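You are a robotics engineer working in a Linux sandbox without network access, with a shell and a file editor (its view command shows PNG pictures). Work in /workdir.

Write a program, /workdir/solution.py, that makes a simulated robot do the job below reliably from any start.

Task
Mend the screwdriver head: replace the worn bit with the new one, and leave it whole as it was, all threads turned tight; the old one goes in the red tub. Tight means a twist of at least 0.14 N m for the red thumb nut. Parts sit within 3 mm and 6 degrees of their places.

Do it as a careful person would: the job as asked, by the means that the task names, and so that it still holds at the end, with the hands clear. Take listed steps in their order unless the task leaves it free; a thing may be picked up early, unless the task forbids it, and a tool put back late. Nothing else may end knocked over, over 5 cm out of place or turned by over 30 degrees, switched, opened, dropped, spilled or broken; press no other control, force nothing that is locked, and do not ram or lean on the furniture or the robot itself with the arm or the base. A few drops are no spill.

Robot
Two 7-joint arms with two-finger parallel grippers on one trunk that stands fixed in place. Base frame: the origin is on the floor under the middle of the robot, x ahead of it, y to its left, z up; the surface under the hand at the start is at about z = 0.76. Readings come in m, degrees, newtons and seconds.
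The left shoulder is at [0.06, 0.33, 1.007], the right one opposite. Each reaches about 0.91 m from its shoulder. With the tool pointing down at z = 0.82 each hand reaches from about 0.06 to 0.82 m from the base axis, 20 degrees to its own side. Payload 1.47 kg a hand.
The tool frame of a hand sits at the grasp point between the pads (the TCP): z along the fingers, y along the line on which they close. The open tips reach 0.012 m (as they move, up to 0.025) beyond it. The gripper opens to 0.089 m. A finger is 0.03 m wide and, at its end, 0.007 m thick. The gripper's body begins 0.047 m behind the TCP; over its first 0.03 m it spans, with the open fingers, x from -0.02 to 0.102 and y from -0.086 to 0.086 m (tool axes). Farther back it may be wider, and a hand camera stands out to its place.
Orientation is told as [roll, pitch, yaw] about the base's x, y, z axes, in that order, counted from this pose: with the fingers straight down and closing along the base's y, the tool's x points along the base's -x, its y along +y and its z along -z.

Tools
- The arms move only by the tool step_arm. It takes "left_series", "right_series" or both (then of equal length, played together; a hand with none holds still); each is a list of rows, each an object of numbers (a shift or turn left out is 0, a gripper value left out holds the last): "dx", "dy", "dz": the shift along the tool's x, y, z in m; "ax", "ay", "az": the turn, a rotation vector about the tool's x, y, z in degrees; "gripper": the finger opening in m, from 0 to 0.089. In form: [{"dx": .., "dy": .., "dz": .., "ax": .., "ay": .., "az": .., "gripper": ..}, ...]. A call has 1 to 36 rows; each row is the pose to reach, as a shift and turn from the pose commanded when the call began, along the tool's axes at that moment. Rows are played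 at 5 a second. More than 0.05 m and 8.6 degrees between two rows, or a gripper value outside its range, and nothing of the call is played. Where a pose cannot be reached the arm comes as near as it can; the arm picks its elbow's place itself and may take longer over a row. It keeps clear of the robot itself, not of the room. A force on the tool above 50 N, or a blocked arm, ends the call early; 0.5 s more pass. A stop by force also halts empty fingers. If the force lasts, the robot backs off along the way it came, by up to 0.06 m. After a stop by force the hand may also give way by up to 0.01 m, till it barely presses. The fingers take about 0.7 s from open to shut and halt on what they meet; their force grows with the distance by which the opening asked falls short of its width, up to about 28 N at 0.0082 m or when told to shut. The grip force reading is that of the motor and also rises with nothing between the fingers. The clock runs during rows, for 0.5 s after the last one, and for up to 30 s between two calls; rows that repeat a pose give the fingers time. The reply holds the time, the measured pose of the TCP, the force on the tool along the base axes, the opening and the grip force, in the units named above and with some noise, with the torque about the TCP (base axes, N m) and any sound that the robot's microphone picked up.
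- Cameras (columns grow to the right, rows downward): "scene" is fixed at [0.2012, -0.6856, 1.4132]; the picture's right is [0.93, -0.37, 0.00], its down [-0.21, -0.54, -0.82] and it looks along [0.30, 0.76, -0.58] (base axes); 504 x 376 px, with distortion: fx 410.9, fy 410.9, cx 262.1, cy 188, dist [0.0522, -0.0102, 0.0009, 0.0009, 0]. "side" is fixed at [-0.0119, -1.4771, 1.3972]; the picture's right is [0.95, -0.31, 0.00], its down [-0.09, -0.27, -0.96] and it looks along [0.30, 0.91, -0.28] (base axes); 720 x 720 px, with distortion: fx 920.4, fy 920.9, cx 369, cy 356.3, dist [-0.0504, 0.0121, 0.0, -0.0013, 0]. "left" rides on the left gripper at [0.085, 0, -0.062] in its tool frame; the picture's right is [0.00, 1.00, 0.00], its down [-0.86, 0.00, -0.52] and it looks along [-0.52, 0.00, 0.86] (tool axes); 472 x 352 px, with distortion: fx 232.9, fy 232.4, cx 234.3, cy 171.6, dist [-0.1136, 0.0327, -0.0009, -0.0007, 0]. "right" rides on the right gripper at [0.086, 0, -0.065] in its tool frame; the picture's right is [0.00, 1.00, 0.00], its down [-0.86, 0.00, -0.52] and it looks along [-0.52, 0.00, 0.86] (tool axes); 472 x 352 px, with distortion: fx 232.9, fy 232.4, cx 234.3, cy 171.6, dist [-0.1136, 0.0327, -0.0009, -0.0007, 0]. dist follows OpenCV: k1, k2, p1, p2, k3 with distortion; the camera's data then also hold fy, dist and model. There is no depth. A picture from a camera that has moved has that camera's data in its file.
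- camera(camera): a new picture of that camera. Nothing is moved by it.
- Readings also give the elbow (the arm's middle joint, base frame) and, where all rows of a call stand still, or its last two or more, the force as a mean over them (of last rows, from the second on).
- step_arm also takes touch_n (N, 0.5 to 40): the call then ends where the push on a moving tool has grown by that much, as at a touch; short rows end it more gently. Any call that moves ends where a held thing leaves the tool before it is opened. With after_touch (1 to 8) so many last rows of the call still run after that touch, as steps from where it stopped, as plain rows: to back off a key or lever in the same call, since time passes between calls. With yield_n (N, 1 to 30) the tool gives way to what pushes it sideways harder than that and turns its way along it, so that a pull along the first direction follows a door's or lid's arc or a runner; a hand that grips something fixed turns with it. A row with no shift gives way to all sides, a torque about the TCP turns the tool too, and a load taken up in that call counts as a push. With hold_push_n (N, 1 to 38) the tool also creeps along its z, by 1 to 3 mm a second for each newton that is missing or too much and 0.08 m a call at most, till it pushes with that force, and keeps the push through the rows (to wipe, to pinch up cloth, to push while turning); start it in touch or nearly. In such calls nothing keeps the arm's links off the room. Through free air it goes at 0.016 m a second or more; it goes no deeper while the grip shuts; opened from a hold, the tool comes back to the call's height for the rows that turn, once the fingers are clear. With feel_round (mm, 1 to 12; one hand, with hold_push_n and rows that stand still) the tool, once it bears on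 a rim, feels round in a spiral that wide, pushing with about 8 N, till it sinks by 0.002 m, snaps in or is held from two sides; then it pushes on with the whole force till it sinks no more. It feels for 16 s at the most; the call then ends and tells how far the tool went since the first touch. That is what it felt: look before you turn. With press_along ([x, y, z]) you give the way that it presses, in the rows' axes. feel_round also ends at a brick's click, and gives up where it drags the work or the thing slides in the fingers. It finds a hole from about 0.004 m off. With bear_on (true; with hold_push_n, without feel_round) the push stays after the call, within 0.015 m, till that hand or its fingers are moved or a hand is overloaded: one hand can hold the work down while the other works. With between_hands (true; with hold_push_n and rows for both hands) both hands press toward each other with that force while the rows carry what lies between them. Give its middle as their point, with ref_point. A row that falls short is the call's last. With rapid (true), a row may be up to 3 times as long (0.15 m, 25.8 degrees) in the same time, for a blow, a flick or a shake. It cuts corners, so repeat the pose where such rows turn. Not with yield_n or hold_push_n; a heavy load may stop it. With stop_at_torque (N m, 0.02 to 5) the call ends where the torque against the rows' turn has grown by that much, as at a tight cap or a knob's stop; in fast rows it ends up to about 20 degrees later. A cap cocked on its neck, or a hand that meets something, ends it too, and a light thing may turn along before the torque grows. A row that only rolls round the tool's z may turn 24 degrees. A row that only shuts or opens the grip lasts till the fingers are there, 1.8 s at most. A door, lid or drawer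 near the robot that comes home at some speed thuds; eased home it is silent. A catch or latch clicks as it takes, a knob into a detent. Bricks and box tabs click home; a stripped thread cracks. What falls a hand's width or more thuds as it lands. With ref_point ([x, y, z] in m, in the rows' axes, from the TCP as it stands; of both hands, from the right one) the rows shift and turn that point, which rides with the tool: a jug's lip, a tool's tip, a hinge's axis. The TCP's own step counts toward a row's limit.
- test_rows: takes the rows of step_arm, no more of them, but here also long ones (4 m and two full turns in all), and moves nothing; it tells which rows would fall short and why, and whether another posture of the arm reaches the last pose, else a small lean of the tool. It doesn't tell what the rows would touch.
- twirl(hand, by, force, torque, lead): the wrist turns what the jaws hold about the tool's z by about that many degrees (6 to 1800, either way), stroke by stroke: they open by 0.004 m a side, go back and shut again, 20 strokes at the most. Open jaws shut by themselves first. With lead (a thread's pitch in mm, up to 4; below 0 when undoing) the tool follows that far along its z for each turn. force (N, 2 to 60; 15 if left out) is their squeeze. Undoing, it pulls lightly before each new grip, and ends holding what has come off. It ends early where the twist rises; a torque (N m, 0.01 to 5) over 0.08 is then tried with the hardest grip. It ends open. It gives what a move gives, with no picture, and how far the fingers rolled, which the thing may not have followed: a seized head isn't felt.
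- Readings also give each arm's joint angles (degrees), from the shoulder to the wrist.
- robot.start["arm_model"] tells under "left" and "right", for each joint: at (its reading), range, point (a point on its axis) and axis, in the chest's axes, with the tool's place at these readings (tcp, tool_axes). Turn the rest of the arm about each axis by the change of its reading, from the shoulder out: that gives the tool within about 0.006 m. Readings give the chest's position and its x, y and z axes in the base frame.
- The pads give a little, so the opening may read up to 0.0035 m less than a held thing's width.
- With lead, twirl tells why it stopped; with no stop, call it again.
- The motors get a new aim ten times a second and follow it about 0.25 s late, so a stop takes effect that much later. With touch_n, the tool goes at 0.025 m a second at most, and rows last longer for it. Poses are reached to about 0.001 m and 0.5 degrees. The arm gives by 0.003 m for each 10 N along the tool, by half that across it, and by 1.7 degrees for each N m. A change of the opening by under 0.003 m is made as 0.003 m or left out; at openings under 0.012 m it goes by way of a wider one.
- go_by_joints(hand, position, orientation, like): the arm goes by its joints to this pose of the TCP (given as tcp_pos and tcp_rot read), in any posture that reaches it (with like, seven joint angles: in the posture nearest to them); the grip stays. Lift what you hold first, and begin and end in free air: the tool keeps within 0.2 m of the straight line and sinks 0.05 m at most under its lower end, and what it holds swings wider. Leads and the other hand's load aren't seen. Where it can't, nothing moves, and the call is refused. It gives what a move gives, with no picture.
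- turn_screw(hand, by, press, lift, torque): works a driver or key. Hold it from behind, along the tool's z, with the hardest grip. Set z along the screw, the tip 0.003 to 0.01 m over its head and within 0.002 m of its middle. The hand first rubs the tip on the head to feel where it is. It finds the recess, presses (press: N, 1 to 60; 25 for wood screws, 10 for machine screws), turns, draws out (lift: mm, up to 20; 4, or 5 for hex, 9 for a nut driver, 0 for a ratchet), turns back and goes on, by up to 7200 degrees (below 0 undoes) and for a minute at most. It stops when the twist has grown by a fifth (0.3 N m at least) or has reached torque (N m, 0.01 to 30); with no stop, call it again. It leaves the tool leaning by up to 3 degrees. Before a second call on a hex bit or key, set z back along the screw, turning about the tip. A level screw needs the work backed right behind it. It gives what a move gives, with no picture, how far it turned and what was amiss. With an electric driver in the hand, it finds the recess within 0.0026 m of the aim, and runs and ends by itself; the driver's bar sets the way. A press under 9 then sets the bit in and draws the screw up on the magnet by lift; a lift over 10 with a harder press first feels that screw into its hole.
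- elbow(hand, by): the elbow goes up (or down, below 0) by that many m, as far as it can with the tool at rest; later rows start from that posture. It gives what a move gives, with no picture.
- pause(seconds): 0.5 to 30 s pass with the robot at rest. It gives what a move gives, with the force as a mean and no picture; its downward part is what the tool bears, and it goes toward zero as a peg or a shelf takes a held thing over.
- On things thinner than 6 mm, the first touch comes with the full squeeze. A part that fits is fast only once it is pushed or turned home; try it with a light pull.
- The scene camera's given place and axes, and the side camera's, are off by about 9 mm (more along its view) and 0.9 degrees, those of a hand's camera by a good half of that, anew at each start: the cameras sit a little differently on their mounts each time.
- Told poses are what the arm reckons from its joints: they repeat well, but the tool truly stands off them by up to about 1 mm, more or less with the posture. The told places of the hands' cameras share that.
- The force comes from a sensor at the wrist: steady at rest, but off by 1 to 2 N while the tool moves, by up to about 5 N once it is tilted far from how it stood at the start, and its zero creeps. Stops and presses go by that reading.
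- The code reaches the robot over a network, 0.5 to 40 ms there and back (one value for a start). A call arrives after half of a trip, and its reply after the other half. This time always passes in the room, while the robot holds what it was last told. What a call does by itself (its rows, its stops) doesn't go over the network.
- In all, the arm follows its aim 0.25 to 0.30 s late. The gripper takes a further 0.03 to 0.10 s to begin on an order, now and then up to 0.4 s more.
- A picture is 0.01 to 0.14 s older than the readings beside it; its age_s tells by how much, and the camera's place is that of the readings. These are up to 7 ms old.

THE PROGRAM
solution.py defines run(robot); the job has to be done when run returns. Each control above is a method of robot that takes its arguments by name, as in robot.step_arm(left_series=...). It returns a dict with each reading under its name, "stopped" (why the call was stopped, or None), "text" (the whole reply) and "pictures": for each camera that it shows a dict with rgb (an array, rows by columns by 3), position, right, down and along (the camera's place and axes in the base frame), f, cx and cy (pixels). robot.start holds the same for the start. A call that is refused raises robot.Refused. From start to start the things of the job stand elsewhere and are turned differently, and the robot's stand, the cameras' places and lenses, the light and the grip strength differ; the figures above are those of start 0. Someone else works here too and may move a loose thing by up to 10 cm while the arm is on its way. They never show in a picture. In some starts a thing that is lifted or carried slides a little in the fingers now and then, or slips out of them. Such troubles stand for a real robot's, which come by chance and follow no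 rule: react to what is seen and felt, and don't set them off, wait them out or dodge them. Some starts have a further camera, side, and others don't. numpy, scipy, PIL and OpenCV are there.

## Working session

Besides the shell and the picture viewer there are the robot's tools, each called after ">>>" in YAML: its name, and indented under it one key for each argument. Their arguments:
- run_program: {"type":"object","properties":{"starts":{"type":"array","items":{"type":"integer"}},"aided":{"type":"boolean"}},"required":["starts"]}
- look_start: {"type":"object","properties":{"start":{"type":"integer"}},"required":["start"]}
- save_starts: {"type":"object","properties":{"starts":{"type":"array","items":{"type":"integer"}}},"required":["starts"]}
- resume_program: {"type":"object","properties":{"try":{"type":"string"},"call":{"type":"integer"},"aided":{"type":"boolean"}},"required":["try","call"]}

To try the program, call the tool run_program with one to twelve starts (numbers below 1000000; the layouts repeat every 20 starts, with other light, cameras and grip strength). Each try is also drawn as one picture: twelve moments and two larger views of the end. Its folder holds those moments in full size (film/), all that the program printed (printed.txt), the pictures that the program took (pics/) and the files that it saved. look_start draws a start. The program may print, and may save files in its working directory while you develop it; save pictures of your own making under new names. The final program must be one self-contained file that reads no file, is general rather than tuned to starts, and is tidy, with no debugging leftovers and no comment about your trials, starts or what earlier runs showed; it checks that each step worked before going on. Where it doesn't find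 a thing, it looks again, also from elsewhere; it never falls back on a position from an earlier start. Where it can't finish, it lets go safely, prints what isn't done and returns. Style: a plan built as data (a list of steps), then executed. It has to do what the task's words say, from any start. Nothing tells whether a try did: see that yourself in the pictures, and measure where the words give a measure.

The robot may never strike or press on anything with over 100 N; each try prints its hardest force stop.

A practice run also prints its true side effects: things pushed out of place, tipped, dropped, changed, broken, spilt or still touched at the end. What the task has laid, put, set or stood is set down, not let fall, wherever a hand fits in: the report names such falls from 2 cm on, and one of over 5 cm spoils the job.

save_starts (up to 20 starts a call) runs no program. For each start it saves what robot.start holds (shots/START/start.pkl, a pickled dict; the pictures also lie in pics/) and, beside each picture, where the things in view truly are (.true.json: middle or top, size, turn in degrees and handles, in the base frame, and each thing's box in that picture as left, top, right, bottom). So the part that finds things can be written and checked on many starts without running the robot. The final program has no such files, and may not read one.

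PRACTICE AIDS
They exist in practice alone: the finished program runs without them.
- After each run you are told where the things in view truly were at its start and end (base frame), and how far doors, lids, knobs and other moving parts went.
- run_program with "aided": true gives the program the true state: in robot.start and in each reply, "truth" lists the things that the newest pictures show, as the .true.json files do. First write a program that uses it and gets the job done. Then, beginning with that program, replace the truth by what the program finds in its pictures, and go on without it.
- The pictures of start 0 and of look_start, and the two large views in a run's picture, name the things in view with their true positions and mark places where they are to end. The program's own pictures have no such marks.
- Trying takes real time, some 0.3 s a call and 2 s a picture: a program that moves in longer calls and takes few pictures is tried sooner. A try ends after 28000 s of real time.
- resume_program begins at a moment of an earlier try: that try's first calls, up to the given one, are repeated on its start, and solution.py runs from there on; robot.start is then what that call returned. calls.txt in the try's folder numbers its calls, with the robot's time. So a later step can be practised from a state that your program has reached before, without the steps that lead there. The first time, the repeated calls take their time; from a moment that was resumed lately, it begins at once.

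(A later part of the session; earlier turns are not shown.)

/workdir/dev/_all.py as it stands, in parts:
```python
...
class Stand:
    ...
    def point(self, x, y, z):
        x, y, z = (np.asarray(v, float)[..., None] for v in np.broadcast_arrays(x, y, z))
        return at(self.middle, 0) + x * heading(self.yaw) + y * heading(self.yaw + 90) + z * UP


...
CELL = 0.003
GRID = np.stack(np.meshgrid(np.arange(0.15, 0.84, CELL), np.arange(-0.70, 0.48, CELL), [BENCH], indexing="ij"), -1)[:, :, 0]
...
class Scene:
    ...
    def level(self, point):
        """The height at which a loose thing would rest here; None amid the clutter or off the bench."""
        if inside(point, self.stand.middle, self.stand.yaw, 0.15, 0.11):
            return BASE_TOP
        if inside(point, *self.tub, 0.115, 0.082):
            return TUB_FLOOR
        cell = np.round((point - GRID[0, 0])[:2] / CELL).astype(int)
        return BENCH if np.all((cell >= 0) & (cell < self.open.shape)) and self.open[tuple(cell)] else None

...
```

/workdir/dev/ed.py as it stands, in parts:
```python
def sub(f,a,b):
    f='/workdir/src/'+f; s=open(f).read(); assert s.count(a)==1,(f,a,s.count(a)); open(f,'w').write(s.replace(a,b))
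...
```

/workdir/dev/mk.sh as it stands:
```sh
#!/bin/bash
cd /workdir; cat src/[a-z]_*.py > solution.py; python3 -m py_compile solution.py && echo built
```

```bash
cd /workdir && sed -n 331,640p src/h_job.py; cat dev/t14.py; cat dev/drop.py; cat dev/lib.py; cat dev/lg.sh
```

```text
        def option(yaw, pitch, ahead):
            tips = FINGER * np.cos(np.radians(pitch)) + 0.015 * np.sin(np.radians(abs(pitch)))
            return [(seen.middle + (tips - part.rest(seen.axis)) * UP - ahead * heading(yaw), yaw, pitch)]

        def anyhow(turns, shifts):
            return [option(back + turn, pitch, shift) for turn in turns for pitch in (0, 25) for shift in shifts]

        if seen.lying:
            ahead = min(part.grip - 0.002, 0.038) - part.height / 2
            ways = [(part.width, [option(back + turn, LEAN, ahead) for turn in (0, 180)[:1 + either_end]])]
        else:
            ways = [(part.width, [option(yaw, LEAN, 0.024 - part.radius) for yaw in ALL_ROUND])]
        if part.name == "worn bit" or seen.lying and seen.axis[2]:
            ways.clear()
        if part.kind == "yoke":
            ways.append((part.width, anyhow([0], [0.006]) + anyhow([180], [-0.006])))
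        else:
            ways += [(part.width, anyhow((0, 180), (-shift, shift))) for shift in (0, 0.01, part.height / 2)]
            ways += [(part.height, anyhow((90, 270), (-shift, shift))) for shift in (0, 0.01)]
        for least, (width, options) in itertools.product((0.003, -0.002), ways):
            poses = self.choose(options, width + 0.014, part, least)
            if poses:
                return poses[0], width
        raise Trouble(f"there is no room to take the {part.name}")

    def take_fallen(self, part, either_end):
        hand, seen = self.hand, part.seen
        (tcp, yaw, pitch), width = self.fallen_grip(part, either_end)
        hand.travel(tcp + 0.05 * UP, yaw, pitch, width + 0.014)
        self.reach_down(part, tcp - 0.002 * UP, 0.008)
        show(self, "fallen %.1f" % ((hand.place[2] - tcp[2]) * 1000))  #DBG
        self.shut_on(part, width)
        if seen.lying and pitch == LEAN:
            seen.axis = -heading(yaw)
        self.took(part, seen)
        hand.rise(0.02, step=0.005)
        hand.climb()

    def set_down(self):
        """Put the held part on a free spot of the bench, with a quarter turn if it was taken for one.

        A bit stays as it was taken; an upright one only touches the bench, to tell how far it sticks out.
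        """
        hand, hold, part = self.hand, self.hold, self.hold.part
        pitch = hold.pitch + (90 if hold.leaning and part.kind != "bit" else 0)
        axis = tool_axes(0, pitch) @ hold.axis
        lying = abs(axis[2]) < 0.5
        for _ in range(12):
            spot = self.scene.free_spot(part)
            middle = spot + part.rest(axis) * UP
            angles = (60, 90, 120, 240, 270, 300) if lying or part.kind == "yoke" else ALL_ROUND
            options = [[(hold.tcp(middle, yaw, pitch), yaw, pitch)] for yaw in (yaw_at(spot, a) for a in angles)]
            poses = self.choose(options, hand.width + 0.012, least=0.005)
            if not poses:
                self.scene.bare &= from_cells(spot) > 0.02
                continue
            tcp, yaw, _ = poses[0]
            hand.travel(at(spot, TRAVEL), yaw, rest=1)
            if self.scene.still_bare(self.look("spot"), spot, part.radius + 0.025):
                break
        else:
            raise Trouble(f"there is no place for the {part.name}")
        hand.free_move(tcp + 0.03 * UP, yaw, pitch)
        if not hand.lower(tcp - 0.008 * UP, 2.5):
            raise Trouble(f"the {part.name} did not reach the bench")
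        show(self, "down %s %.1f" % (part.name, (hand.place[2] - tcp[2]) * 1000))  #DBG
        hold.middle -= (hand.place[2] - tcp[2]) * UP @ tool_axes(yaw, pitch)
        if lying or part.kind != "bit":
            self.let_go("bench")
        hand.rise(0.03, step=0.01)
        hand.climb()

    def offer(self, part):
        """Bring the held part upright over its place; give the TCP at which its foot would be at the height 0."""
        hand, hold, stand = self.hand, self.hold, self.scene.stand
        middle, yaw, pitch = stand.point(part.out, 0, part.height / 2), self.stand_yaw(0), hold.upright
        if part.kind == "yoke":
            hand.travel(at(middle, TRAVEL), stand.yaw - hold.turn, rest=1)
            self.took(part, held_yoke(self.look("held"), hold.sighting(hand)))
            yaw = stand.yaw - self.hold.turn
        elif pitch > 45:
            options = [[(hold.tcp(middle + part.seat * UP, yaw, pitch), yaw, pitch)] for yaw in ALL_ROUND]
            poses = self.choose(options, hand.width + 0.012)
            if not poses:
                raise Trouble(f"there is no way to the stand with the {part.name}")
            yaw = poses[0][1]
        base = self.hold.tcp(middle, yaw, pitch)
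        hand.travel(base + (part.entry + 0.028) * UP, yaw, pitch)
        hand.free_move(base + (part.entry + 0.022) * UP, yaw)
        return base

    def put_on_stand(self, part):
        """Find the way in with light touches, lower the part until it bears, and let go."""
        hand = self.hand
        if not self.hold:
            self.pick_up(part)
        self.check_stand()
        base, home = self.offer(part), part.seat + {"nut": 0.005, "collar": 0.002}.get(part.kind, 0)
        for aside in PROBES:
            hand.move(at(base + aside, hand.aim[2]))
            if not hand.lower(base + aside + (part.entry - 0.007) * UP) or hand.place[2] - base[2] < part.entry - 0.005:
                break
            show(self, "probe %.1f" % ((hand.place[2] - base[2] - part.entry) * 1000))  #DBG
            hand.rise(0.003)
        else:
            raise Trouble(f"the {part.name} does not go on")
        bears = hand.lower(base + aside + (home - 0.01) * UP, 7 if part.kind == "yoke" else 3)
        show(self, "sunk %s %.1f" % (part.name, (hand.place[2] - base[2] - home) * 1000))  #DBG
        for width in (2, 3):
            if bears and hand.place[2] - base[2] > home + 0.003:
                hand.feel_in(width)
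                show(self, "felt %.1f" % ((hand.place[2] - base[2] - home) * 1000))  #DBG
        if not bears or not home - 0.004 < hand.place[2] - base[2] < part.entry - 0.005:
            raise Trouble(f"the {part.name} missed its place")
        self.let_go("stand")

    def press_home(self, collar):
        """With the fingertips on the collar, push in steps until it clicks."""
        hand = self.hand
        unloaded, start = hand.force.copy(), hand.place.copy()
        while not any("snap" in sound for sound in hand.heard) and hand.force[2] - unloaded[2] < 42 and hand.aim[2] > start[2] - 0.04:
            hand.move(hand.aim + at(hand.force - unloaded, 0) * 0.0001 - 0.0015 * UP, step=0.002)
            show(self, "press")  #DBG
        hand.move(start + 0.003 * UP, step=0.004)
        if not any("snap" in sound for sound in hand.heard):
            collar.where = "lost"
            raise Trouble("the collar did not click")

    def tighten(self, goal):
        """Turn the held nut on in small steps; tell whether the twist reaches the goal."""
        hand, twists = self.hand, []
        while len(twists) < 20 and wrist(hand.aim, hand.yaw) > WRIST_LOW - 10:
            hand.spin(-4)
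            twists.append(hand.torque[2])
            if len(twists) >= 3 and not 0.04 < np.mean(twists[-3:]) < goal:
                break
        log("  twists", np.array(twists))  #DBG
        return len(twists) >= 3 and np.mean(twists[-3:]) >= goal

    # ---- the steps of the plan

    def survey(self):
        Hand(self.robot, "left").free_move([0.22, 0.5, 1.18])
        pictures = [self.look_down(overhead((0.47, y), 0.44, 270)) for y in (0.22, 0.02, -0.18, -0.4)]
        stand = self.measure_stand(self.seek(find_stand, "stand", (0.47, -0.1), pictures), 0.02)
        for picture in pictures:
            picture.remount(self.mount)
        tub = self.seek(find_tub, "tub", stand.middle, pictures)
        plate = self.seek(find_plate, "bit stand", stand.middle, pictures)
        self.scene = Scene(pictures, stand, tub, plate, list(self.parts.values()))
        log("tub", tub, "plate", plate)  #DBG

    def take_off(self, part):
        if part.where in ("stand", "lost"):
            self.pick_up(part)
        if self.hold:
            self.set_down()

    def scrap(self, bit):
        """Lay the bit into the tub, tilted far over, and see it lie there."""
        hand, scene = self.hand, self.scene
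        if bit.where == "lost" and self.in_tub(bit):
            return
        if not self.hold:
            self.pick_up(bit)
        hold = self.hold
        scene.tub = self.seek(find_tub, "tub", scene.tub[0])
        heights = {pitch: bit.rest(tool_axes(0, pitch) @ hold.axis) for pitch in range(0, 61, 5)}
        for pitch in sorted(heights, key=lambda pitch: abs(heights[pitch] - 0.017)):
            middle = at(scene.tub[0], TUB_FLOOR + heights[pitch])
            poses = self.choose([[(hold.tcp(middle, yaw, pitch), yaw, pitch)] for yaw in ALL_ROUND], 0.016, least=0.003)
            if poses:
                break
        else:
            raise Trouble("the tub cannot be reached")
        tcp, yaw, pitch = poses[0]
        hand.travel(tcp + 0.04 * UP, yaw, pitch)
        hand.lower(tcp - 0.012 * UP)
        show(self, "in tub %.1f" % ((hand.place[2] - tcp[2]) * 1000))  #DBG
        self.let_go("lost")
        if not self.in_tub(bit):
            raise Trouble("the worn bit does not show in the tub")

    def fit(self, part):
        self.hand.heard.clear()
        self.put_on_stand(part)
        foot = self.feel_top(part)
        if part.kind == "collar" and foot is not None and foot < part.seat + 0.005:
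            self.press_home(part)
            foot = self.feel_top(part)
        if foot is None or abs(foot - part.seat) > 0.0025:
            part.where = "lost"
            raise Trouble(f"the {part.name} is not in its place")

    def screw_on(self, nut):
        hand, goal = self.hand, TIGHT
        if nut.where != "stand":
            self.put_on_stand(nut)
        tcp, opening = self.scene.stand.point(nut.out, 0, nut.seat + nut.grip + 0.001), nut.width + 0.01
        self.over_stand(nut, tcp + 0.02 * UP, opening)
        self.reach_down(nut, tcp)
        for _ in range(16):
            hand.spin_to(WRIST_HIGH)
            self.shut_on(nut)
            stopped = hand.spin_to(WRIST_LOW, lead=THREAD_LEAD, rate=9, stop_at_torque=0.09)
            show(self, "turned")  #DBG
            tight = stopped and self.tighten(goal)
            hand.set_jaws(opening)
            if tight:
                break
            goal = max(goal - 0.01 * stopped, 0.16)
            hand.free_move(tcp)
        else:
            nut.where = "lost"
            raise Trouble(f"the {nut.name} does not get tight")
        foot = self.feel_top(nut)
        if foot is None or abs(foot - nut.seat) > 0.002:
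            nut.where = "lost"
            raise Trouble(f"the {nut.name} is not down on the yoke")

    def withdraw(self):
        self.hand.climb()
        self.hand.free_move(at(self.hand.aim, 1.1))

    # ---- when a step goes wrong

    def recover(self):
        """Get the hand up and free: note a part that is gone, set down one that is still held."""
        hand = self.hand
        hand.sync()
        hand.load = 0.0
        if self.hold and hand.set_jaws(0) < 0.001:
            self.let_go("lost")
        elif not self.hold:
            hand.set_jaws(min(hand.width + 0.012, WIDE_OPEN))
        hand.move(at(hand.aim, max(hand.aim[2], TRAVEL)), step=0.01)
        hand.sync()
        if self.hold:
            hand.load = hand.width
            self.set_down()

    def attempt(self, action, *names):
        """Do a step, starting over a few times; give what stood in the way if it could not be done."""
        fault = None
        for _ in range(TRIES):
            try:
                if fault:
                    self.recover()
                self.hand.straighten()
                getattr(self, action)(*(self.parts[name] for name in names))
                return None
            except (Trouble, self.robot.Refused) as trouble:
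                fault = str(trouble)
                dbg_trouble(self, action, names, fault)  #DBG
        return fault

    def give_up(self):
        with contextlib.suppress(Trouble, self.robot.Refused):
            self.recover()
        with contextlib.suppress(Trouble, self.robot.Refused):
            if self.hold:
                self.hand.load = 0.0
                self.hand.lower(at(self.hand.aim, BENCH))
                self.let_go("lost")
            self.withdraw()


PLAN = [
    ("survey",),
    ("take_off", "first nut"),
    ("take_off", "second nut"),
    ("take_off", "yoke"),
    ("take_off", "barrel"),
    ("take_off", "spring"),
    ("take_off", "collar"),
    ("scrap", "worn bit"),
    ("fit", "new bit"),
    ("fit", "collar"),
    ("fit", "spring"),
    ("fit", "barrel"),
    ("fit", "yoke"),
    ("screw_on", "second nut"),
    ("screw_on", "first nut"),
    ("withdraw",),
]


def run(robot):
    job = Job(robot)
    for number, step in enumerate(PLAN):
        log("==", *step, "t%.0f" % job.hand.reply["time_s"], job.hand.joints)  #DBG
        fault = job.attempt(*step)
        if fault:
            job.give_up()
            print(f"Stopped because {fault}. Not done: " + ", ".join(" ".join(step) for step in PLAN[number:]))
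            return
    print("The head is whole again with the new bit, and the worn bit lies in the tub.")
from lib import *
import time
def test(run,a,b,name,near):
    run='/workdir/runs/'+run; sc,parts,_=scene_of(run); part=parts[name]; part.seen=Sighting(np.zeros(3),UP)
    ps=[pic(run+'/p%03d_close.png'%n) for n in (a,b)]; t=time.time()
    s=fit_part(part,ps,np.array(near),sc.level)
    print(run[-11:],name,s and (s.middle*1000,s.axis,s.yaw,round(s.fit,2)),'%.1fs'%(time.time()-t), '' if s else [[(x.middle.round(3),round(x.fit,2)) for x,_,_ in spot_part(p,part,sc.level)] for p in ps])
if __name__=='__main__':
    test('019_start2',46,47,'yoke',(0.3994,-0.3646))
    test('020_start13',23,24,'yoke',(0.4995,-0.2543))
    test('020_start14',24,25,'yoke',(0.4059,-0.2656))
    test('020_start14',39,40,'collar',(0.3935,-0.2733))
    test('020_start14',70,71,'worn bit',(0.5359,-0.0253))
    test('020_start14',79,80,'worn bit',(0.4879,-0.3521))
    test('020_start16',58,59,'second nut',(0.3393,-0.0916))
    test('020_start16',156,157,'worn bit',(0.584,0.053))
    test('019_start9',26,27,'worn bit',(0.545,0.035))
    run='/workdir/runs/020_start13'; sc,parts,_=scene_of(run)
    for n in range(122,130): print(n,[(x.middle.round(3),round(x.fit,2)) for x,_,_ in spot_part(pic(run+'/p%03d_wide.png'%n),parts['worn bit'],sc.level)])
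    run='/workdir/runs/020_start16'; sc,parts,_=scene_of(run)
    print([(x.middle.round(3),round(x.fit,2)) for x,_,_ in spot_part(pic(run+'/p162_wide.png'),parts['new bit'],sc.level)])

# ---- practice of the recovery: the fingers are opened on the way, once for each part
_todo = set(); _job = [None]; _rs = [None]
def dbg_rows(hand, rows, options):
    job = _job[0]
    if job is None or not job.hold or job.hold.part.name not in _todo or options or hand is not job.hand: return
    if np.hypot(rows[-1]["dx"], rows[-1]["dy"]) < 0.08 or hand.aim[2] < 0.98: return
    _todo.discard(job.hold.part.name)
    k = _rs[0].randint(0, len(rows))
    rows += [dict(rows[-1]) for _ in range(min(6, 36 - len(rows)))]
    for i, r in enumerate(rows[k:]): r["gripper"] = hand.width + 0.012 if i < 3 else 0.0
    log("  OPENED on", job.hold.part.name, k, len(rows))
def run(robot):
    job = _job[0] = Job(robot); _rs[0] = np.random.RandomState(int(abs(job.hand.place.sum()) * 1e4) + SEED)
    _todo.update(DROPS)
    for step in STEPS:
        log("==", *step, "t%.0f" % job.hand.reply["time_s"], job.hand.joints)
        fault = job.attempt(*step)
        if fault:
            print("FAILED", step); job.give_up()
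            if job.parts[step[1]].where == "stand": return
def dbg_trouble(job, action, names, fault):
    show(job, "TROUBLE " + fault)
    if "slipped" not in fault: print("t%.0f" % job.hand.reply["time_s"], *names, ":", fault[:60])
import sys,glob; sys.path.insert(0,'/workdir/dev')
from ld import *
_src=''.join(open(f).read() for f in sorted(glob.glob('/workdir/src/[a-y]_*.py')))
open('/workdir/dev/_all.py','w').write(_src)
from _all import *
np.set_printoptions(precision=2,suppress=True,linewidth=200)
def pic(f):
    d=load(f); return Picture(d,np.array(d['mount']))
def scene_of(run):
    fs=sorted(glob.glob(run+'/p*.png')); d=load(fs[10]); m=np.array(d['mount']); st=Stand(np.array(d['stand'][:2]),d['stand'][2])
    ps=[Picture(load(f),m) for f in fs[:4]]; parts=make_parts()
    return Scene(ps,st,find_tub(ps),find_plate(ps),list(parts.values())),parts,ps
#!/bin/bash
# short log: lg.sh run [from] [to]
sed -n "/${2:-== survey}/,/${3:-ZZZZ}/p" /workdir/runs/$1/log.txt | grep -v -E "^  (pull|shift|drawn|press|turned|hold)|pic .*(check|spot|cal)|grip .* nut" | sed -E 's/array//g; s/  +/ /g; s/\[ /[/g; s/ e \[[^]]*\]//; s/ Tz [-0-9.]+//; s/stopped in row [0-9]+: //; s/; the commanded pose is now the measured one//; s/the held thing left the tool//' | awk '/^ pic/{printf "%s ", substr($2,2,5); next}{print}' | cut -c1-${W:-260}
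```

```bash
cd /workdir/dev && cat ed.py && python3 - <<'E'
from ed import *
sub('g_scene','(point - GRID[0, 0])[:2] / CELL','(point[:2] - GRID[0, 0, :2]) / CELL')
E
time python3 t14.py
```

```text
def sub(f,a,b):
    f='/workdir/src/'+f; s=open(f).read(); assert s.count(a)==1,(f,a,s.count(a)); open(f,'w').write(s.replace(a,b))
def between(f,a,b,new):
    f='/workdir/src/'+f; s=open(f).read(); assert s.count(a)==1,(f,a,s.count(a)); i=s.index(a); j=s.index(b,i+1); open(f,'w').write(s[:i]+new+s[j:])Traceback (most recent call last):
  File "<stdin>", line 2, in <module>
  File "/workdir/dev/ed.py", line 2, in sub
    f='/workdir/src/'+f; s=open(f).read(); assert s.count(a)==1,(f,a,s.count(a)); open(f,'w').write(s.replace(a,b))
                           ~~~~^^^
FileNotFoundError: [Errno 2] No such file or directory: '/workdir/src/g_scene'
Traceback (most recent call last):
  File "/workdir/dev/t14.py", line 9, in <module>
    test('019_start2',46,47,'yoke',(0.3994,-0.3646))
    ~~~~^^^^^^^^^^^^^^^^^^^^^^^^^^^^^^^^^^^^^^^^^^^^
  File "/workdir/dev/t14.py", line 6, in test
    s=fit_part(part,ps,np.array(near),sc.level)
  File "/workdir/dev/_all.py", line 555, in fit_part
    return fit_yoke(pictures, near, level_at(near) or BENCH) or tipped_yoke(part, pictures, near, level_at)
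                                    ~~~~~~~~^^^^^^
  File "/workdir/dev/_all.py", line 802, in level
    cell = np.round((point - GRID[0, 0])[:2] / CELL).astype(int)
                     ~~~~~~^~~~~~~~~~~~
ValueError: operands could not be broadcast together with shapes (2,) (3,) 

real	0m0.869s
user	0m1.031s
sys	0m0.040s
```

```bash
cd /workdir/dev && python3 - <<'E'
from ed import *
sub('g_scene.py','(point - GRID[0, 0])[:2] / CELL','(point[:2] - GRID[0, 0, :2]) / CELL')
E
time python3 t14.py
```

```text
/019_start2 yoke (array([ 405.66, -359.34,  773.  ]), array([ 0.91, -0.41,  0.  ]), 246, np.float32(0.91)) 0.0s 
020_start13 yoke (array([ 492.16, -267.15,  773.  ]), array([ 0.71, -0.71,  0.  ]), 225, np.float32(0.77)) 0.0s 
020_start14 yoke (array([ 395.38, -268.63,  773.  ]), array([-0.99,  0.16,  0.  ]), 81, np.float32(0.76)) 0.0s 
020_start14 collar None 0.1s [[(array([ 0.44, -0.22,  0.77]), 0.9), (array([ 0.4 , -0.27,  0.77]), 0.72)], [(array([ 0.39, -0.13,  0.77]), 0.84)]]
020_start14 worn bit (array([536.35, -24.26, 774.9 ]), array([ 0.21, -0.91,  0.35]), 0.0, 0.74) 0.3s 
020_start14 worn bit None 0.1s [[(array([ 0.49, -0.35,  0.79]), 0.74)], [(array([ 0.53, -0.37,  0.78]), 0.66)]]
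020_start16 second nut (array([340.67, -91.09, 770.8 ]), array([-0.34,  0.94,  0.  ]), 0.0, 0.68) 0.0s 
020_start16 worn bit (array([584.41,  52.95, 763.2 ]), array([ 0.22, -0.97,  0.  ]), 0.0, 0.74) 0.2s 
/019_start9 worn bit (array([546.1 ,  28.96, 763.2 ]), array([ 0.15, -0.99,  0.  ]), 0.0, 0.72) 0.8s 
122 []
123 []
124 [(array([ 0.39, -0.13,  0.78]), 0.61)]
125 [(array([ 0.38, -0.14,  0.78]), 0.46)]
126 [(array([ 0.39, -0.13,  0.78]), 0.66), (array([ 0.68, -0.4 ,  0.78]), 0.46)]
127 []
128 []
129 [(array([ 0.48, -0.44,  0.79]), 0.59)]
[(array([ 0.53, -0.21,  0.78]), 0.67), (array([ 0.45, -0.33,  0.78]), 0.83)]
real	0m8.200s
user	0m8.375s
sys	0m0.096s
```

```bash
cd /workdir && cat dev/mont.py; R=runs/020_start14; python3 dev/mont.py /tmp/m.png 1.3 2 0 $R/p039_close.png $R/p040_close.png $R/p079_close.png $R/p080_close.png; grep -n -A3 -E "p039|p079" $R/log.txt | cut -c1-250
```

```text
import sys,cv2,numpy as np
# usage: mont.py out scale ncols rot files...
out,sc,nc,rot=sys.argv[1],float(sys.argv[2]),int(sys.argv[3]),int(sys.argv[4])
ims=[]
for f in sys.argv[5:]:
    crop=None
    if '@' in f: f,c=f.split('@'); crop=list(map(int,c.split(',')))
    im=cv2.imread(f)
    if crop: im=im[crop[1]:crop[3],crop[0]:crop[2]]
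    if rot: im=im[::-1,::-1]
    im=cv2.resize(im,None,fx=sc,fy=sc,interpolation=cv2.INTER_CUBIC)
    cv2.putText(im,f.split('/')[-1][:-4],(3,14),0,0.5,(0,255,255),1)
    ims.append(im)
h=max(i.shape[0] for i in ims);w=max(i.shape[1] for i in ims)
ims=[cv2.copyMakeBorder(i,0,h-i.shape[0],0,w-i.shape[1],0) for i in ims]
while len(ims)%nc: ims.append(ims[0]*0)
cv2.imwrite(out,np.vstack([np.hstack(ims[i:i+nc]) for i in range(0,len(ims),nc)]))
129:  pic p039_close
130-  pic p040_close
131-  seen collar at [ 0.3935 -0.2733] -> None true None None None
132-  pic p041_wide
--
186:  pic p079_close
187-  pic p080_close
188-  seen worn bit at [ 0.4879 -0.3521] -> (array([ 0.4894, -0.3476,  0.794 ]), array([0., 0., 1.]), 0.0, 0.6) true None None None
189-  grip worn bit t695 [0.4894, -0.3479, 0.8102] [-0.1, 0.1, -45.0] e [-0.0, -0.3, 0.2] F [-0.4, 0.4, 0.7] Tz -0.01 w 0.0052 stops so far: 2, the hardest at 80 N
```

View /tmp/m.png

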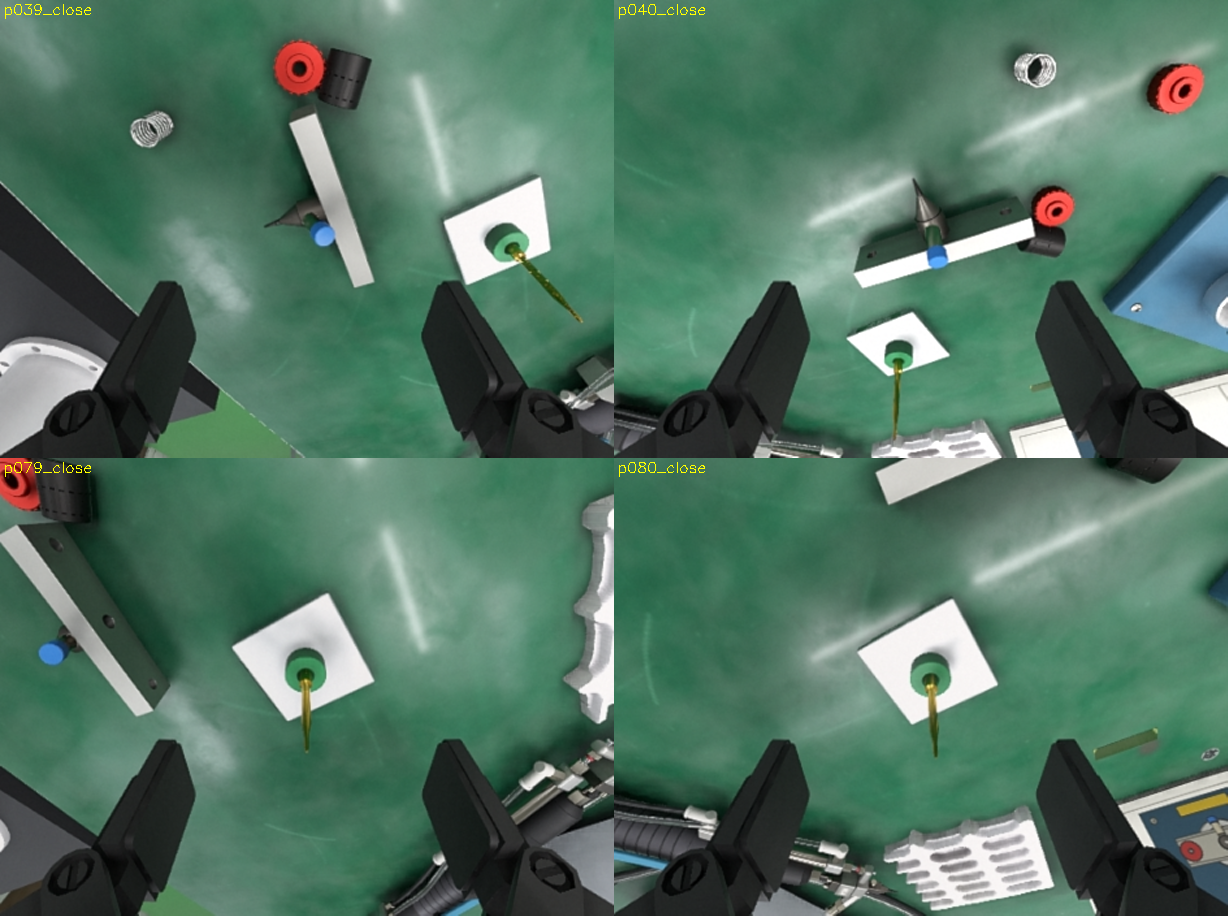

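```bash
cd /workdir && dev/mk.sh && cp solution.py dev/sol_021.py
```

```text
built
```

>>> run_program:
  starts: [2,9,12,20,23,24,33,34]
  aided: true

```text
start 2: the program ran to its end; ended at 998 s after 594 calls; force stops 0; side effects: none; picture: runs/021_start2/film.png
truly, at the start (base frame, m): service stand middle [0.451, -0.238, 0.83], turned -65.0 degrees; new bit middle [0.397, -0.403, 0.8], turned -123.0 degrees; brass barrel middle [0.451, -0.238, 0.848], turned -65.0 degrees; nose yoke middle [0.443, -0.242, 0.897], turned -65.0 degrees; red thumb nut middle [0.434, -0.202, 0.891], turned -65.0 degrees; red thumb nut middle [0.468, -0.275, 0.891], turned -65.0 degrees; head scrap top [0.434, 0.128, 0.764], turned -68.0 degrees; red tub middle [0.434, 0.128, 0.777], turned -68.0 degrees; green bit stand middle [0.397, -0.403, 0.769], turned -123.0 degrees; screwdriver head leaflet middle [0.738, -0.16, 0.893], turned -91.0 degrees; separator door middle [0.654, -0.666, 0.974], turned to 0.0 degrees (shut 0.0, open 110.0); round sticker middle [0.622, -0.247, 0.76], turned -21.0 degrees; module holder middle [0.557, 0.263, 0.775], turned -88.0 degrees; vibration dial middle [0.646, -0.733, 1.068], turned to -0.0 degrees (shut -110.0, open 110.0)
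truly, at the end (base frame, m): service stand middle [0.451, -0.239, 0.83], turned -65.0 degrees; new bit middle [0.451, -0.238, 0.859], turned 38.0 degrees; brass barrel middle [0.452, -0.239, 0.848], turned -163.0 degrees; nose yoke middle [0.444, -0.242, 0.897], turned -65.0 degrees; red thumb nut middle [0.434, -0.202, 0.891], turned 57.0 degrees; red thumb nut middle [0.468, -0.275, 0.891], turned 98.0 degrees; worn bit middle [0.436, 0.125, 0.767], turned 30.0 degrees; head scrap top [0.434, 0.128, 0.764], turned -68.0 degrees; green bit stand middle [0.397, -0.403, 0.769], turned -123.0 degrees; tape strip middle [0.575, -0.31, 0.76], turned -91.0 degrees; round sticker middle [0.622, -0.247, 0.76], turned -21.0 degrees; screwdriver head leaflet middle [0.738, -0.16, 0.893], turned -91.0 degrees
truly, parts that move: separator door turns from 0 (shut) to 110 (open) degrees: 0 at the start, 0 to 0 on the way, 0 at the end; vibration dial turns from -110 (shut) to 110 (open) degrees: -0 at the start, -0 to -0 on the way, -0 at the end; test button slides from 0 (shut) to 2 (open) mm: -0 at the start, -0 to -0 on the way, -0 at the end; tester power switch turns from -24 (shut) to 24 (open) degrees: -24 at the start, -24 to -24 on the way, -24 at the end; screwdriver trigger turns from 0 (shut) to 3 (open) degrees: -0 at the start, -0 to -0 on the way, -0 at the end; screwdriver direction switch slides from -4 (shut) to 4 (open) mm: -4 at the start, -4 to -4 on the way, -4 at the end
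t512 fit spring : the fingers did not close on the spring
The head is whole again with the new bit, and the worn bit lies in the tub.

start 9: the program ran to its end; ended at 820 s after 577 calls; force stops 0; side effects: none; picture: runs/021_start9/film.png
truly, at the start (base frame, m): service stand middle [0.512, -0.153, 0.83], turned -83.0 degrees; new bit middle [0.635, -0.27, 0.8], turned -87.0 degrees; brass barrel middle [0.512, -0.153, 0.848], turned -83.0 degrees; nose yoke middle [0.503, -0.154, 0.897], turned -83.0 degrees; red thumb nut middle [0.507, -0.114, 0.891], turned -83.0 degrees; red thumb nut middle [0.516, -0.193, 0.891], turned -83.0 degrees; head scrap top [0.503, 0.235, 0.764], turned -108.0 degrees; red tub middle [0.503, 0.235, 0.777], turned -108.0 degrees
truly, at the end (base frame, m): service stand middle [0.512, -0.153, 0.83], turned -83.0 degrees; new bit middle [0.512, -0.154, 0.859], turned -129.0 degrees; return spring middle [0.512, -0.154, 0.861], turned -150.0 degrees; brass barrel middle [0.512, -0.153, 0.848], turned -155.0 degrees; nose yoke middle [0.463, -0.435, 0.784], turned -166.0 degrees; red thumb nut middle [0.545, -0.353, 0.766], turned -168.0 degrees; red thumb nut middle [0.479, -0.311, 0.766], turned -96.0 degrees; head scrap top [0.503, 0.235, 0.764], turned -108.0 degrees; screwdriver direction switch middle [0.63, -0.605, 0.8], slid to -0.004 (shut -0.004, open 0.004); screwdriver trigger middle [0.675, -0.564, 0.803], turned to -0.0 degrees (shut 0.0, open 3.0); clear screw tube middle [0.735, -0.551, 0.823]; auto-feed screwdriver middle [0.709, -0.508, 0.782], turned -133.0 degrees; separator door middle [0.847, -0.519, 0.974], turned to 0.0 degrees (shut 0.0, open 110.0); vibration dial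 middle [0.847, -0.587, 1.068], turned to -0.0 degrees (shut -110.0, open 110.0); green bit stand middle [0.634, -0.27, 0.769], turned -87.0 degrees; feeder power switch middle [0.83, -0.66, 1.075], turned to 24.0 degrees (shut -24.0, open 24.0)
truly, parts that move: screwdriver direction switch slides from -4 (shut) to 4 (open) mm: -4 at the start, -4 to -4 on the way, -4 at the end; screwdriver trigger turns from 0 (shut) to 3 (open) degrees: -0 at the start, -0 to -0 on the way, -0 at the end; vibration dial turns from -110 (shut) to 110 (open) degrees: -0 at the start, -0 to -0 on the way, -0 at the end; separator door turns from 0 (shut) to 110 (open) degrees: 0 at the start, 0 to 0 on the way, 0 at the end; feeder power switch turns from -24 (shut) to 24 (open) degrees: 24 at the start, 24 to 24 on the way, 24 at the end; test button slides from 0 (shut) to 2 (open) mm: -0 at the start, -0 to -0 on the way, -0 at the end
t523 fit new bit : the new bit does not go on
t720 fit yoke : the part slipped in the fingers
t765 fit yoke : the yoke missed its place
t774 fit yoke : the yoke did not reach the bench
t782 fit yoke : the yoke did not reach the bench
t790 fit yoke : the yoke did not reach the bench
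t799 fit yoke : the yoke did not reach the bench
Stopped because the yoke did not reach the bench. Not done: fit yoke, screw_on second nut, screw_on first nut, withdraw

start 12: the program ran to its end; ended at 1744 s after 1165 calls; force stops 0; side effects: none; picture: runs/021_start12/film.png
truly, at the start (base frame, m): service stand middle [0.615, 0.001, 0.83], turned -76.0 degrees; new bit middle [0.614, -0.249, 0.8], turned -52.0 degrees; brass barrel middle [0.615, 0.001, 0.848], turned -76.0 degrees; nose yoke middle [0.607, -0.001, 0.897], turned -76.0 degrees; red thumb nut middle [0.606, 0.039, 0.891], turned -76.0 degrees; red thumb nut middle [0.625, -0.038, 0.891], turned -76.0 degrees; head scrap top [0.498, 0.32, 0.764], turned -70.0 degrees
truly, at the end (base frame, m): service stand middle [0.613, -0.001, 0.83], turned -76.0 degrees; new bit middle [0.613, -0.001, 0.859], turned -97.0 degrees; return spring middle [0.443, 0.163, 0.767], turned 31.0 degrees; brass barrel middle [0.432, 0.114, 0.785], turned -54.0 degrees; nose yoke middle [0.456, -0.179, 0.784], turned -130.0 degrees; black collar middle [0.613, -0.001, 0.84], turned -141.0 degrees; red thumb nut middle [0.469, -0.064, 0.766], turned -81.0 degrees; red thumb nut middle [0.456, 0.023, 0.766], turned -60.0 degrees; worn bit middle [0.498, 0.317, 0.767], turned -7.0 degrees; head scrap top [0.498, 0.32, 0.764], turned -70.0 degrees; red tub middle [0.498, 0.32, 0.777], turned -70.0 degrees; tape strip middle [0.708, -0.121, 0.76], turned -85.0 degrees
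truly, parts that move: screwdriver trigger turns from 0 (shut) to 3 (open) degrees: -0 at the start, -0 to -0 on the way, -0 at the end; separator door turns from 0 (shut) to 110 (open) degrees: 0 at the start, 0 to 0 on the way, 0 at the end; screwdriver direction switch slides from -4 (shut) to 4 (open) mm: -4 at the start, -4 to -4 on the way, -4 at the end; vibration dial turns from -110 (shut) to 110 (open) degrees: -0 at the start, -0 to -0 on the way, -0 at the end; feeder power switch turns from -24 (shut) to 24 (open) degrees: 24 at the start, 24 to 24 on the way, 24 at the end; test button slides from 0 (shut) to 2 (open) mm: -0 at the start, -0 to -0 on the way, -0 at the end
t286 take_off barrel : the part slipped in the fingers
t429 scrap worn bit : the arm fell short of its aim
t452 scrap worn bit : the arm fell short of its aim
t474 scrap worn bit : the arm fell short of its aim
t603 fit collar : the part slipped in the fingers
t674 fit collar : the fingers did not close on the collar
t825 fit spring : the part slipped in the fingers
t998 fit spring : the spring is nowhere to be seen
t1154 fit spring : the spring is nowhere to be seen
t1385 fit spring : the fingers did not close on the spring
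t1580 fit spring : the spring is nowhere to be seen
t1737 fit spring : the fingers did not close on the spring
Stopped because the fingers did not close on the spring. Not done: fit spring, fit barrel, fit yoke, screw_on second nut, screw_on first nut, withdraw

start 20: the program ran to its end; ended at 1226 s after 811 calls; force stops 0; side effects: none; picture: runs/021_start20/film.png
truly, at the start (base frame, m): service stand middle [0.567, -0.022, 0.83], turned -67.0 degrees; new bit middle [0.466, -0.333, 0.8], turned -76.0 degrees; brass barrel middle [0.567, -0.022, 0.848], turned -67.0 degrees; nose yoke middle [0.559, -0.026, 0.897], turned -67.0 degrees; red thumb nut middle [0.551, 0.014, 0.891], turned -67.0 degrees; red thumb nut middle [0.583, -0.059, 0.891], turned -67.0 degrees; head scrap top [0.416, 0.181, 0.764], turned -111.0 degrees; red tub middle [0.416, 0.181, 0.777], turned -111.0 degrees
truly, at the end (base frame, m): service stand middle [0.564, -0.024, 0.83], turned -67.0 degrees; new bit middle [0.564, -0.024, 0.859], turned -113.0 degrees; return spring middle [0.33, -0.115, 0.769], turned -66.0 degrees; brass barrel middle [0.369, -0.237, 0.785], turned -89.0 degrees; nose yoke middle [0.313, 0.042, 0.784], turned -95.0 degrees; black collar middle [0.602, -0.286, 0.771], turned -41.0 degrees; red thumb nut middle [0.396, -0.151, 0.766], turned -72.0 degrees; red thumb nut middle [0.475, -0.154, 0.766], turned -70.0 degrees; worn bit middle [0.414, 0.176, 0.767], turned -22.0 degrees; head scrap top [0.416, 0.181, 0.764], turned -111.0 degrees; red tub middle [0.416, 0.181, 0.777], turned -111.0 degrees
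truly, parts that move: separator door turns from 0 (shut) to 110 (open) degrees: 0 at the start, 0 to 0 on the way, 0 at the end; vibration dial turns from -110 (shut) to 110 (open) degrees: -0 at the start, -0 to -0 on the way, -0 at the end; feeder power switch turns from -24 (shut) to 24 (open) degrees: 24 at the start, 24 to 24 on the way, 24 at the end; screwdriver trigger turns from 0 (shut) to 3 (open) degrees: -0 at the start, -0 to -0 on the way, -0 at the end; screwdriver direction switch slides from -4 (shut) to 4 (open) mm: -4 at the start, -4 to -4 on the way, -4 at the end; tester power switch turns from -24 (shut) to 24 (open) degrees: -24 at the start, -24 to -24 on the way, -24 at the end; test button slides from 0 (shut) to 2 (open) mm: -0 at the start, -0 to -0 on the way, -0 at the end
t577 fit collar : the collar is nowhere to be seen
t722 fit collar : the collar is nowhere to be seen
t843 fit collar : the collar is nowhere to be seen
t969 fit collar : the collar is nowhere to be seen
t1086 fit collar : the collar is nowhere to be seen
t1222 fit collar : the collar is nowhere to be seen
Stopped because the collar is nowhere to be seen. Not done: fit collar, fit spring, fit barrel, fit yoke, screw_on second nut, screw_on first nut, withdraw

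start 23: the program ran to its end; ended at 705 s after 472 calls; force stops 0; side effects: none; picture: runs/021_start23/film.png
truly, at the start (base frame, m): service stand middle [0.437, -0.195, 0.83], turned -82.0 degrees; new bit middle [0.428, -0.485, 0.8], turned -122.0 degrees; brass barrel middle [0.437, -0.195, 0.848], turned -82.0 degrees; nose yoke middle [0.428, -0.196, 0.897], turned -82.0 degrees; red thumb nut middle [0.431, -0.155, 0.891], turned -82.0 degrees; red thumb nut middle [0.442, -0.234, 0.891], turned -82.0 degrees; head scrap top [0.465, 0.052, 0.764], turned -77.0 degrees; green bit stand middle [0.428, -0.485, 0.769], turned -122.0 degrees; red tub middle [0.465, 0.052, 0.777], turned -77.0 degrees; separator door middle [0.669, -0.733, 0.974], turned to 0.0 degrees (shut 0.0, open 110.0); tape strip middle [0.597, -0.376, 0.76], turned -92.0 degrees; vibration dial middle [0.659, -0.8, 1.068], turned to -0.0 degrees (shut -110.0, open 110.0); clear screw tube middle [0.554, -0.749, 0.823]; screwdriver trigger middle [0.492, -0.752, 0.803], turned to -0.0 degrees (shut 0.0, open 3.0); auto-feed screwdriver middle [0.535, -0.702, 0.782], turned -142.0 degrees; round sticker middle [0.646, -0.313, 0.76], turned -22.0 degrees
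truly, at the end (base frame, m): service stand middle [0.435, -0.195, 0.83], turned -82.0 degrees; new bit middle [0.435, -0.195, 0.859], turned -144.0 degrees; brass barrel middle [0.436, -0.196, 0.848], turned -160.0 degrees; nose yoke middle [0.547, -0.356, 0.784], turned -154.0 degrees; red thumb nut middle [0.589, -0.247, 0.766], turned -94.0 degrees; red thumb nut middle [0.394, -0.349, 0.766], turned -95.0 degrees; worn bit middle [0.467, 0.05, 0.767], turned 16.0 degrees; head scrap top [0.465, 0.052, 0.764], turned -77.0 degrees; tape strip middle [0.597, -0.376, 0.76], turned -92.0 degrees; round sticker middle [0.646, -0.313, 0.76], turned -22.0 degrees; screwdriver head leaflet middle [0.788, -0.221, 0.893], turned -93.0 degrees; green bit stand middle [0.428, -0.485, 0.769], turned -122.0 degrees; torn foam tray middle [0.688, -0.534, 0.767], turned -95.0 degrees; separator door middle [0.669, -0.733, 0.974], turned to 0.0 degrees (shut 0.0, open 110.0)
truly, parts that move: separator door turns from 0 (shut) to 110 (open) degrees: 0 at the start, 0 to 0 on the way, 0 at the end; vibration dial turns from -110 (shut) to 110 (open) degrees: -0 at the start, -0 to -0 on the way, -0 at the end; screwdriver trigger turns from 0 (shut) to 3 (open) degrees: -0 at the start, -0 to -0 on the way, -0 at the end; test button slides from 0 (shut) to 2 (open) mm: -0 at the start, -0 to -0 on the way, -0 at the end; tester power switch turns from -24 (shut) to 24 (open) degrees: -24 at the start, -24 to -24 on the way, -24 at the end; screwdriver direction switch slides from -4 (shut) to 4 (open) mm: -4 at the start, -4 to -4 on the way, -4 at the end
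t641 fit yoke : the yoke missed its place
t650 fit yoke : the yoke did not reach the bench
t658 fit yoke : the yoke did not reach the bench
t667 fit yoke : the yoke did not reach the bench
t675 fit yoke : the yoke did not reach the bench
t684 fit yoke : the yoke did not reach the bench
Stopped because the yoke did not reach the bench. Not done: fit yoke, screw_on second nut, screw_on first nut, withdraw

start 24: the program ran to its end; ended at 693 s after 446 calls; force stops 0; side effects: none; picture: runs/021_start24/film.png
truly, at the start (base frame, m): service stand middle [0.539, -0.172, 0.83], turned -138.0 degrees; new bit middle [0.579, -0.359, 0.8], turned -115.0 degrees; brass barrel middle [0.539, -0.172, 0.848], turned -138.0 degrees; nose yoke middle [0.534, -0.166, 0.897], turned -138.0 degrees; red thumb nut middle [0.569, -0.145, 0.891], turned -138.0 degrees; red thumb nut middle [0.51, -0.199, 0.891], turned -138.0 degrees; head scrap top [0.483, 0.231, 0.764], turned -53.0 degrees; red tub middle [0.483, 0.231, 0.777], turned -53.0 degrees; green bit stand middle [0.579, -0.359, 0.769], turned -115.0 degrees
truly, at the end (base frame, m): service stand middle [0.539, -0.172, 0.83], turned -138.0 degrees; new bit middle [0.539, -0.172, 0.859], turned 139.0 degrees; return spring middle [0.539, -0.172, 0.861], turned 132.0 degrees; brass barrel middle [0.539, -0.172, 0.848], turned 133.0 degrees; nose yoke middle [0.413, -0.328, 0.784], turned -151.0 degrees; red thumb nut middle [0.49, -0.019, 0.766], turned -117.0 degrees; red thumb nut middle [0.417, -0.067, 0.766], turned -113.0 degrees; worn bit middle [0.486, 0.228, 0.767], turned 30.0 degrees; head scrap top [0.483, 0.231, 0.764], turned -53.0 degrees; green bit stand middle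 [0.579, -0.359, 0.769], turned -115.0 degrees; screwdriver trigger middle [0.602, -0.612, 0.803], turned to -0.0 degrees (shut 0.0, open 3.0); tape strip middle [0.689, -0.232, 0.76], turned -90.0 degrees
truly, parts that move: vibration dial turns from -110 (shut) to 110 (open) degrees: -0 at the start, -0 to -0 on the way, -0 at the end; separator door turns from 0 (shut) to 110 (open) degrees: 0 at the start, 0 to 0 on the way, 0 at the end; screwdriver trigger turns from 0 (shut) to 3 (open) degrees: -0 at the start, -0 to -0 on the way, -0 at the end; feeder power switch turns from -24 (shut) to 24 (open) degrees: 24 at the start, 24 to 24 on the way, 24 at the end; screwdriver direction switch slides from -4 (shut) to 4 (open) mm: -4 at the start, -4 to -4 on the way, -4 at the end; tester power switch turns from -24 (shut) to 24 (open) degrees: -24 at the start, -24 to -24 on the way, -24 at the end; test button slides from 0 (shut) to 2 (open) mm: -0 at the start, -0 to -0 on the way, -0 at the end; manual feed button slides from 0 (shut) to 2 (open) mm: -0 at the start, -0 to -0 on the way, -0 at the end
t628 fit yoke : the yoke missed its place
t637 fit yoke : the yoke did not reach the bench
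t646 fit yoke : the yoke did not reach the bench
t655 fit yoke : the yoke did not reach the bench
t664 fit yoke : the yoke did not reach the bench
t673 fit yoke : the yoke did not reach the bench
Stopped because the yoke did not reach the bench. Not done: fit yoke, screw_on second nut, screw_on first nut, withdraw

start 33: the program ran to its end; ended at 665 s after 434 calls; force stops 0; side effects: none; picture: runs/021_start33/film.png
truly, at the start (base frame, m): service stand middle [0.42, -0.146, 0.83], turned -126.0 degrees; new bit middle [0.481, -0.439, 0.8], turned -87.0 degrees; brass barrel middle [0.42, -0.146, 0.848], turned -126.0 degrees; nose yoke middle [0.414, -0.141, 0.897], turned -126.0 degrees; red thumb nut middle [0.444, -0.114, 0.891], turned -126.0 degrees; red thumb nut middle [0.397, -0.178, 0.891], turned -126.0 degrees; head scrap top [0.441, 0.116, 0.764], turned -85.0 degrees; red tub middle [0.441, 0.116, 0.777], turned -85.0 degrees; module holder middle [0.634, 0.248, 0.775], turned -91.0 degrees
truly, at the end (base frame, m): service stand middle [0.42, -0.146, 0.83], turned -126.0 degrees; new bit middle [0.42, -0.146, 0.859], turned -168.0 degrees; brass barrel middle [0.421, -0.146, 0.848], turned 141.0 degrees; nose yoke middle [0.321, -0.43, 0.784], turned -175.0 degrees; red thumb nut middle [0.36, -0.295, 0.766], turned -139.0 degrees; red thumb nut middle [0.563, -0.073, 0.766], turned -137.0 degrees; head scrap top [0.441, 0.116, 0.764], turned -85.0 degrees; green bit stand middle [0.481, -0.439, 0.769], turned -87.0 degrees; screwdriver trigger middle [0.5, -0.697, 0.803], turned to -0.0 degrees (shut 0.0, open 3.0); screwdriver direction switch middle [0.449, -0.73, 0.8], slid to -0.004 (shut -0.004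, open 0.004); auto-feed screwdriver middle [0.545, -0.648, 0.782], turned -144.0 degrees; clear screw tube middle [0.562, -0.696, 0.823]
truly, parts that move: separator door turns from 0 (shut) to 110 (open) degrees: 0 at the start, 0 to 0 on the way, 0 at the end; vibration dial turns from -110 (shut) to 110 (open) degrees: -0 at the start, -0 to -0 on the way, -0 at the end; screwdriver trigger turns from 0 (shut) to 3 (open) degrees: -0 at the start, -0 to -0 on the way, -0 at the end; feeder power switch turns from -24 (shut) to 24 (open) degrees: 24 at the start, 24 to 24 on the way, 24 at the end; screwdriver direction switch slides from -4 (shut) to 4 (open) mm: -4 at the start, -4 to -4 on the way, -4 at the end; test button slides from 0 (shut) to 2 (open) mm: -0 at the start, -0 to -0 on the way, -0 at the end
t618 fit yoke : the yoke missed its place
t626 fit yoke : the yoke did not reach the bench
t635 fit yoke : the yoke did not reach the bench
t644 fit yoke : the yoke did not reach the bench
t652 fit yoke : the yoke did not reach the bench
t660 fit yoke : the part slipped in the fingers
Stopped because the part slipped in the fingers. Not done: fit yoke, screw_on second nut, screw_on first nut, withdraw

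start 34: the program ran to its end; ended at 741 s after 483 calls; force stops 0; side effects: none; picture: runs/021_start34/film.png
truly, at the start (base frame, m): service stand middle [0.552, -0.105, 0.83], turned -143.0 degrees; new bit middle [0.49, -0.347, 0.8], turned -90.0 degrees; brass barrel middle [0.552, -0.105, 0.848], turned -143.0 degrees; nose yoke middle [0.547, -0.098, 0.897], turned -143.0 degrees; red thumb nut middle [0.584, -0.08, 0.891], turned -143.0 degrees; red thumb nut middle [0.52, -0.129, 0.891], turned -143.0 degrees; head scrap top [0.484, 0.207, 0.764], turned -80.0 degrees; red tub middle [0.484, 0.207, 0.777], turned -80.0 degrees; green bit stand middle [0.49, -0.347, 0.769], turned -90.0 degrees
truly, at the end (base frame, m): service stand middle [0.549, -0.105, 0.83], turned -142.0 degrees; new bit middle [0.55, -0.105, 0.859], turned 157.0 degrees; return spring middle [0.55, -0.105, 0.861], turned 80.0 degrees; brass barrel middle [0.55, -0.105, 0.848], turned 125.0 degrees; nose yoke middle [0.35, -0.062, 0.784], turned -137.0 degrees; red thumb nut middle [0.405, -0.169, 0.766], turned -140.0 degrees; red thumb nut middle [0.447, 0.017, 0.766], turned -121.0 degrees; worn bit middle [0.486, 0.204, 0.767], turned 15.0 degrees; head scrap top [0.484, 0.207, 0.764], turned -80.0 degrees; red tub middle [0.484, 0.207, 0.777], turned -80.0 degrees
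truly, parts that move: separator door turns from 0 (shut) to 110 (open) degrees: 0 at the start, 0 to 0 on the way, 0 at the end; vibration dial turns from -110 (shut) to 110 (open) degrees: -0 at the start, -0 to -0 on the way, -0 at the end; screwdriver trigger turns from 0 (shut) to 3 (open) degrees: -0 at the start, -0 to -0 on the way, -0 at the end; screwdriver direction switch slides from -4 (shut) to 4 (open) mm: -4 at the start, -4 to -4 on the way, -4 at the end; tester power switch turns from -24 (shut) to 24 (open) degrees: -24 at the start, -24 to -24 on the way, -24 at the end; test button slides from 0 (shut) to 2 (open) mm: -0 at the start, -0 to -0 on the way, -0 at the end
t676 fit yoke : the yoke missed its place
t684 fit yoke : the yoke did not reach the bench
t693 fit yoke : the yoke did not reach the bench
t702 fit yoke : the yoke did not reach the bench
t711 fit yoke : the yoke did not reach the bench
t720 fit yoke : the yoke did not reach the bench
Stopped because the yoke did not reach the bench. Not done: fit yoke, screw_on second nut, screw_on first nut, withdraw
```

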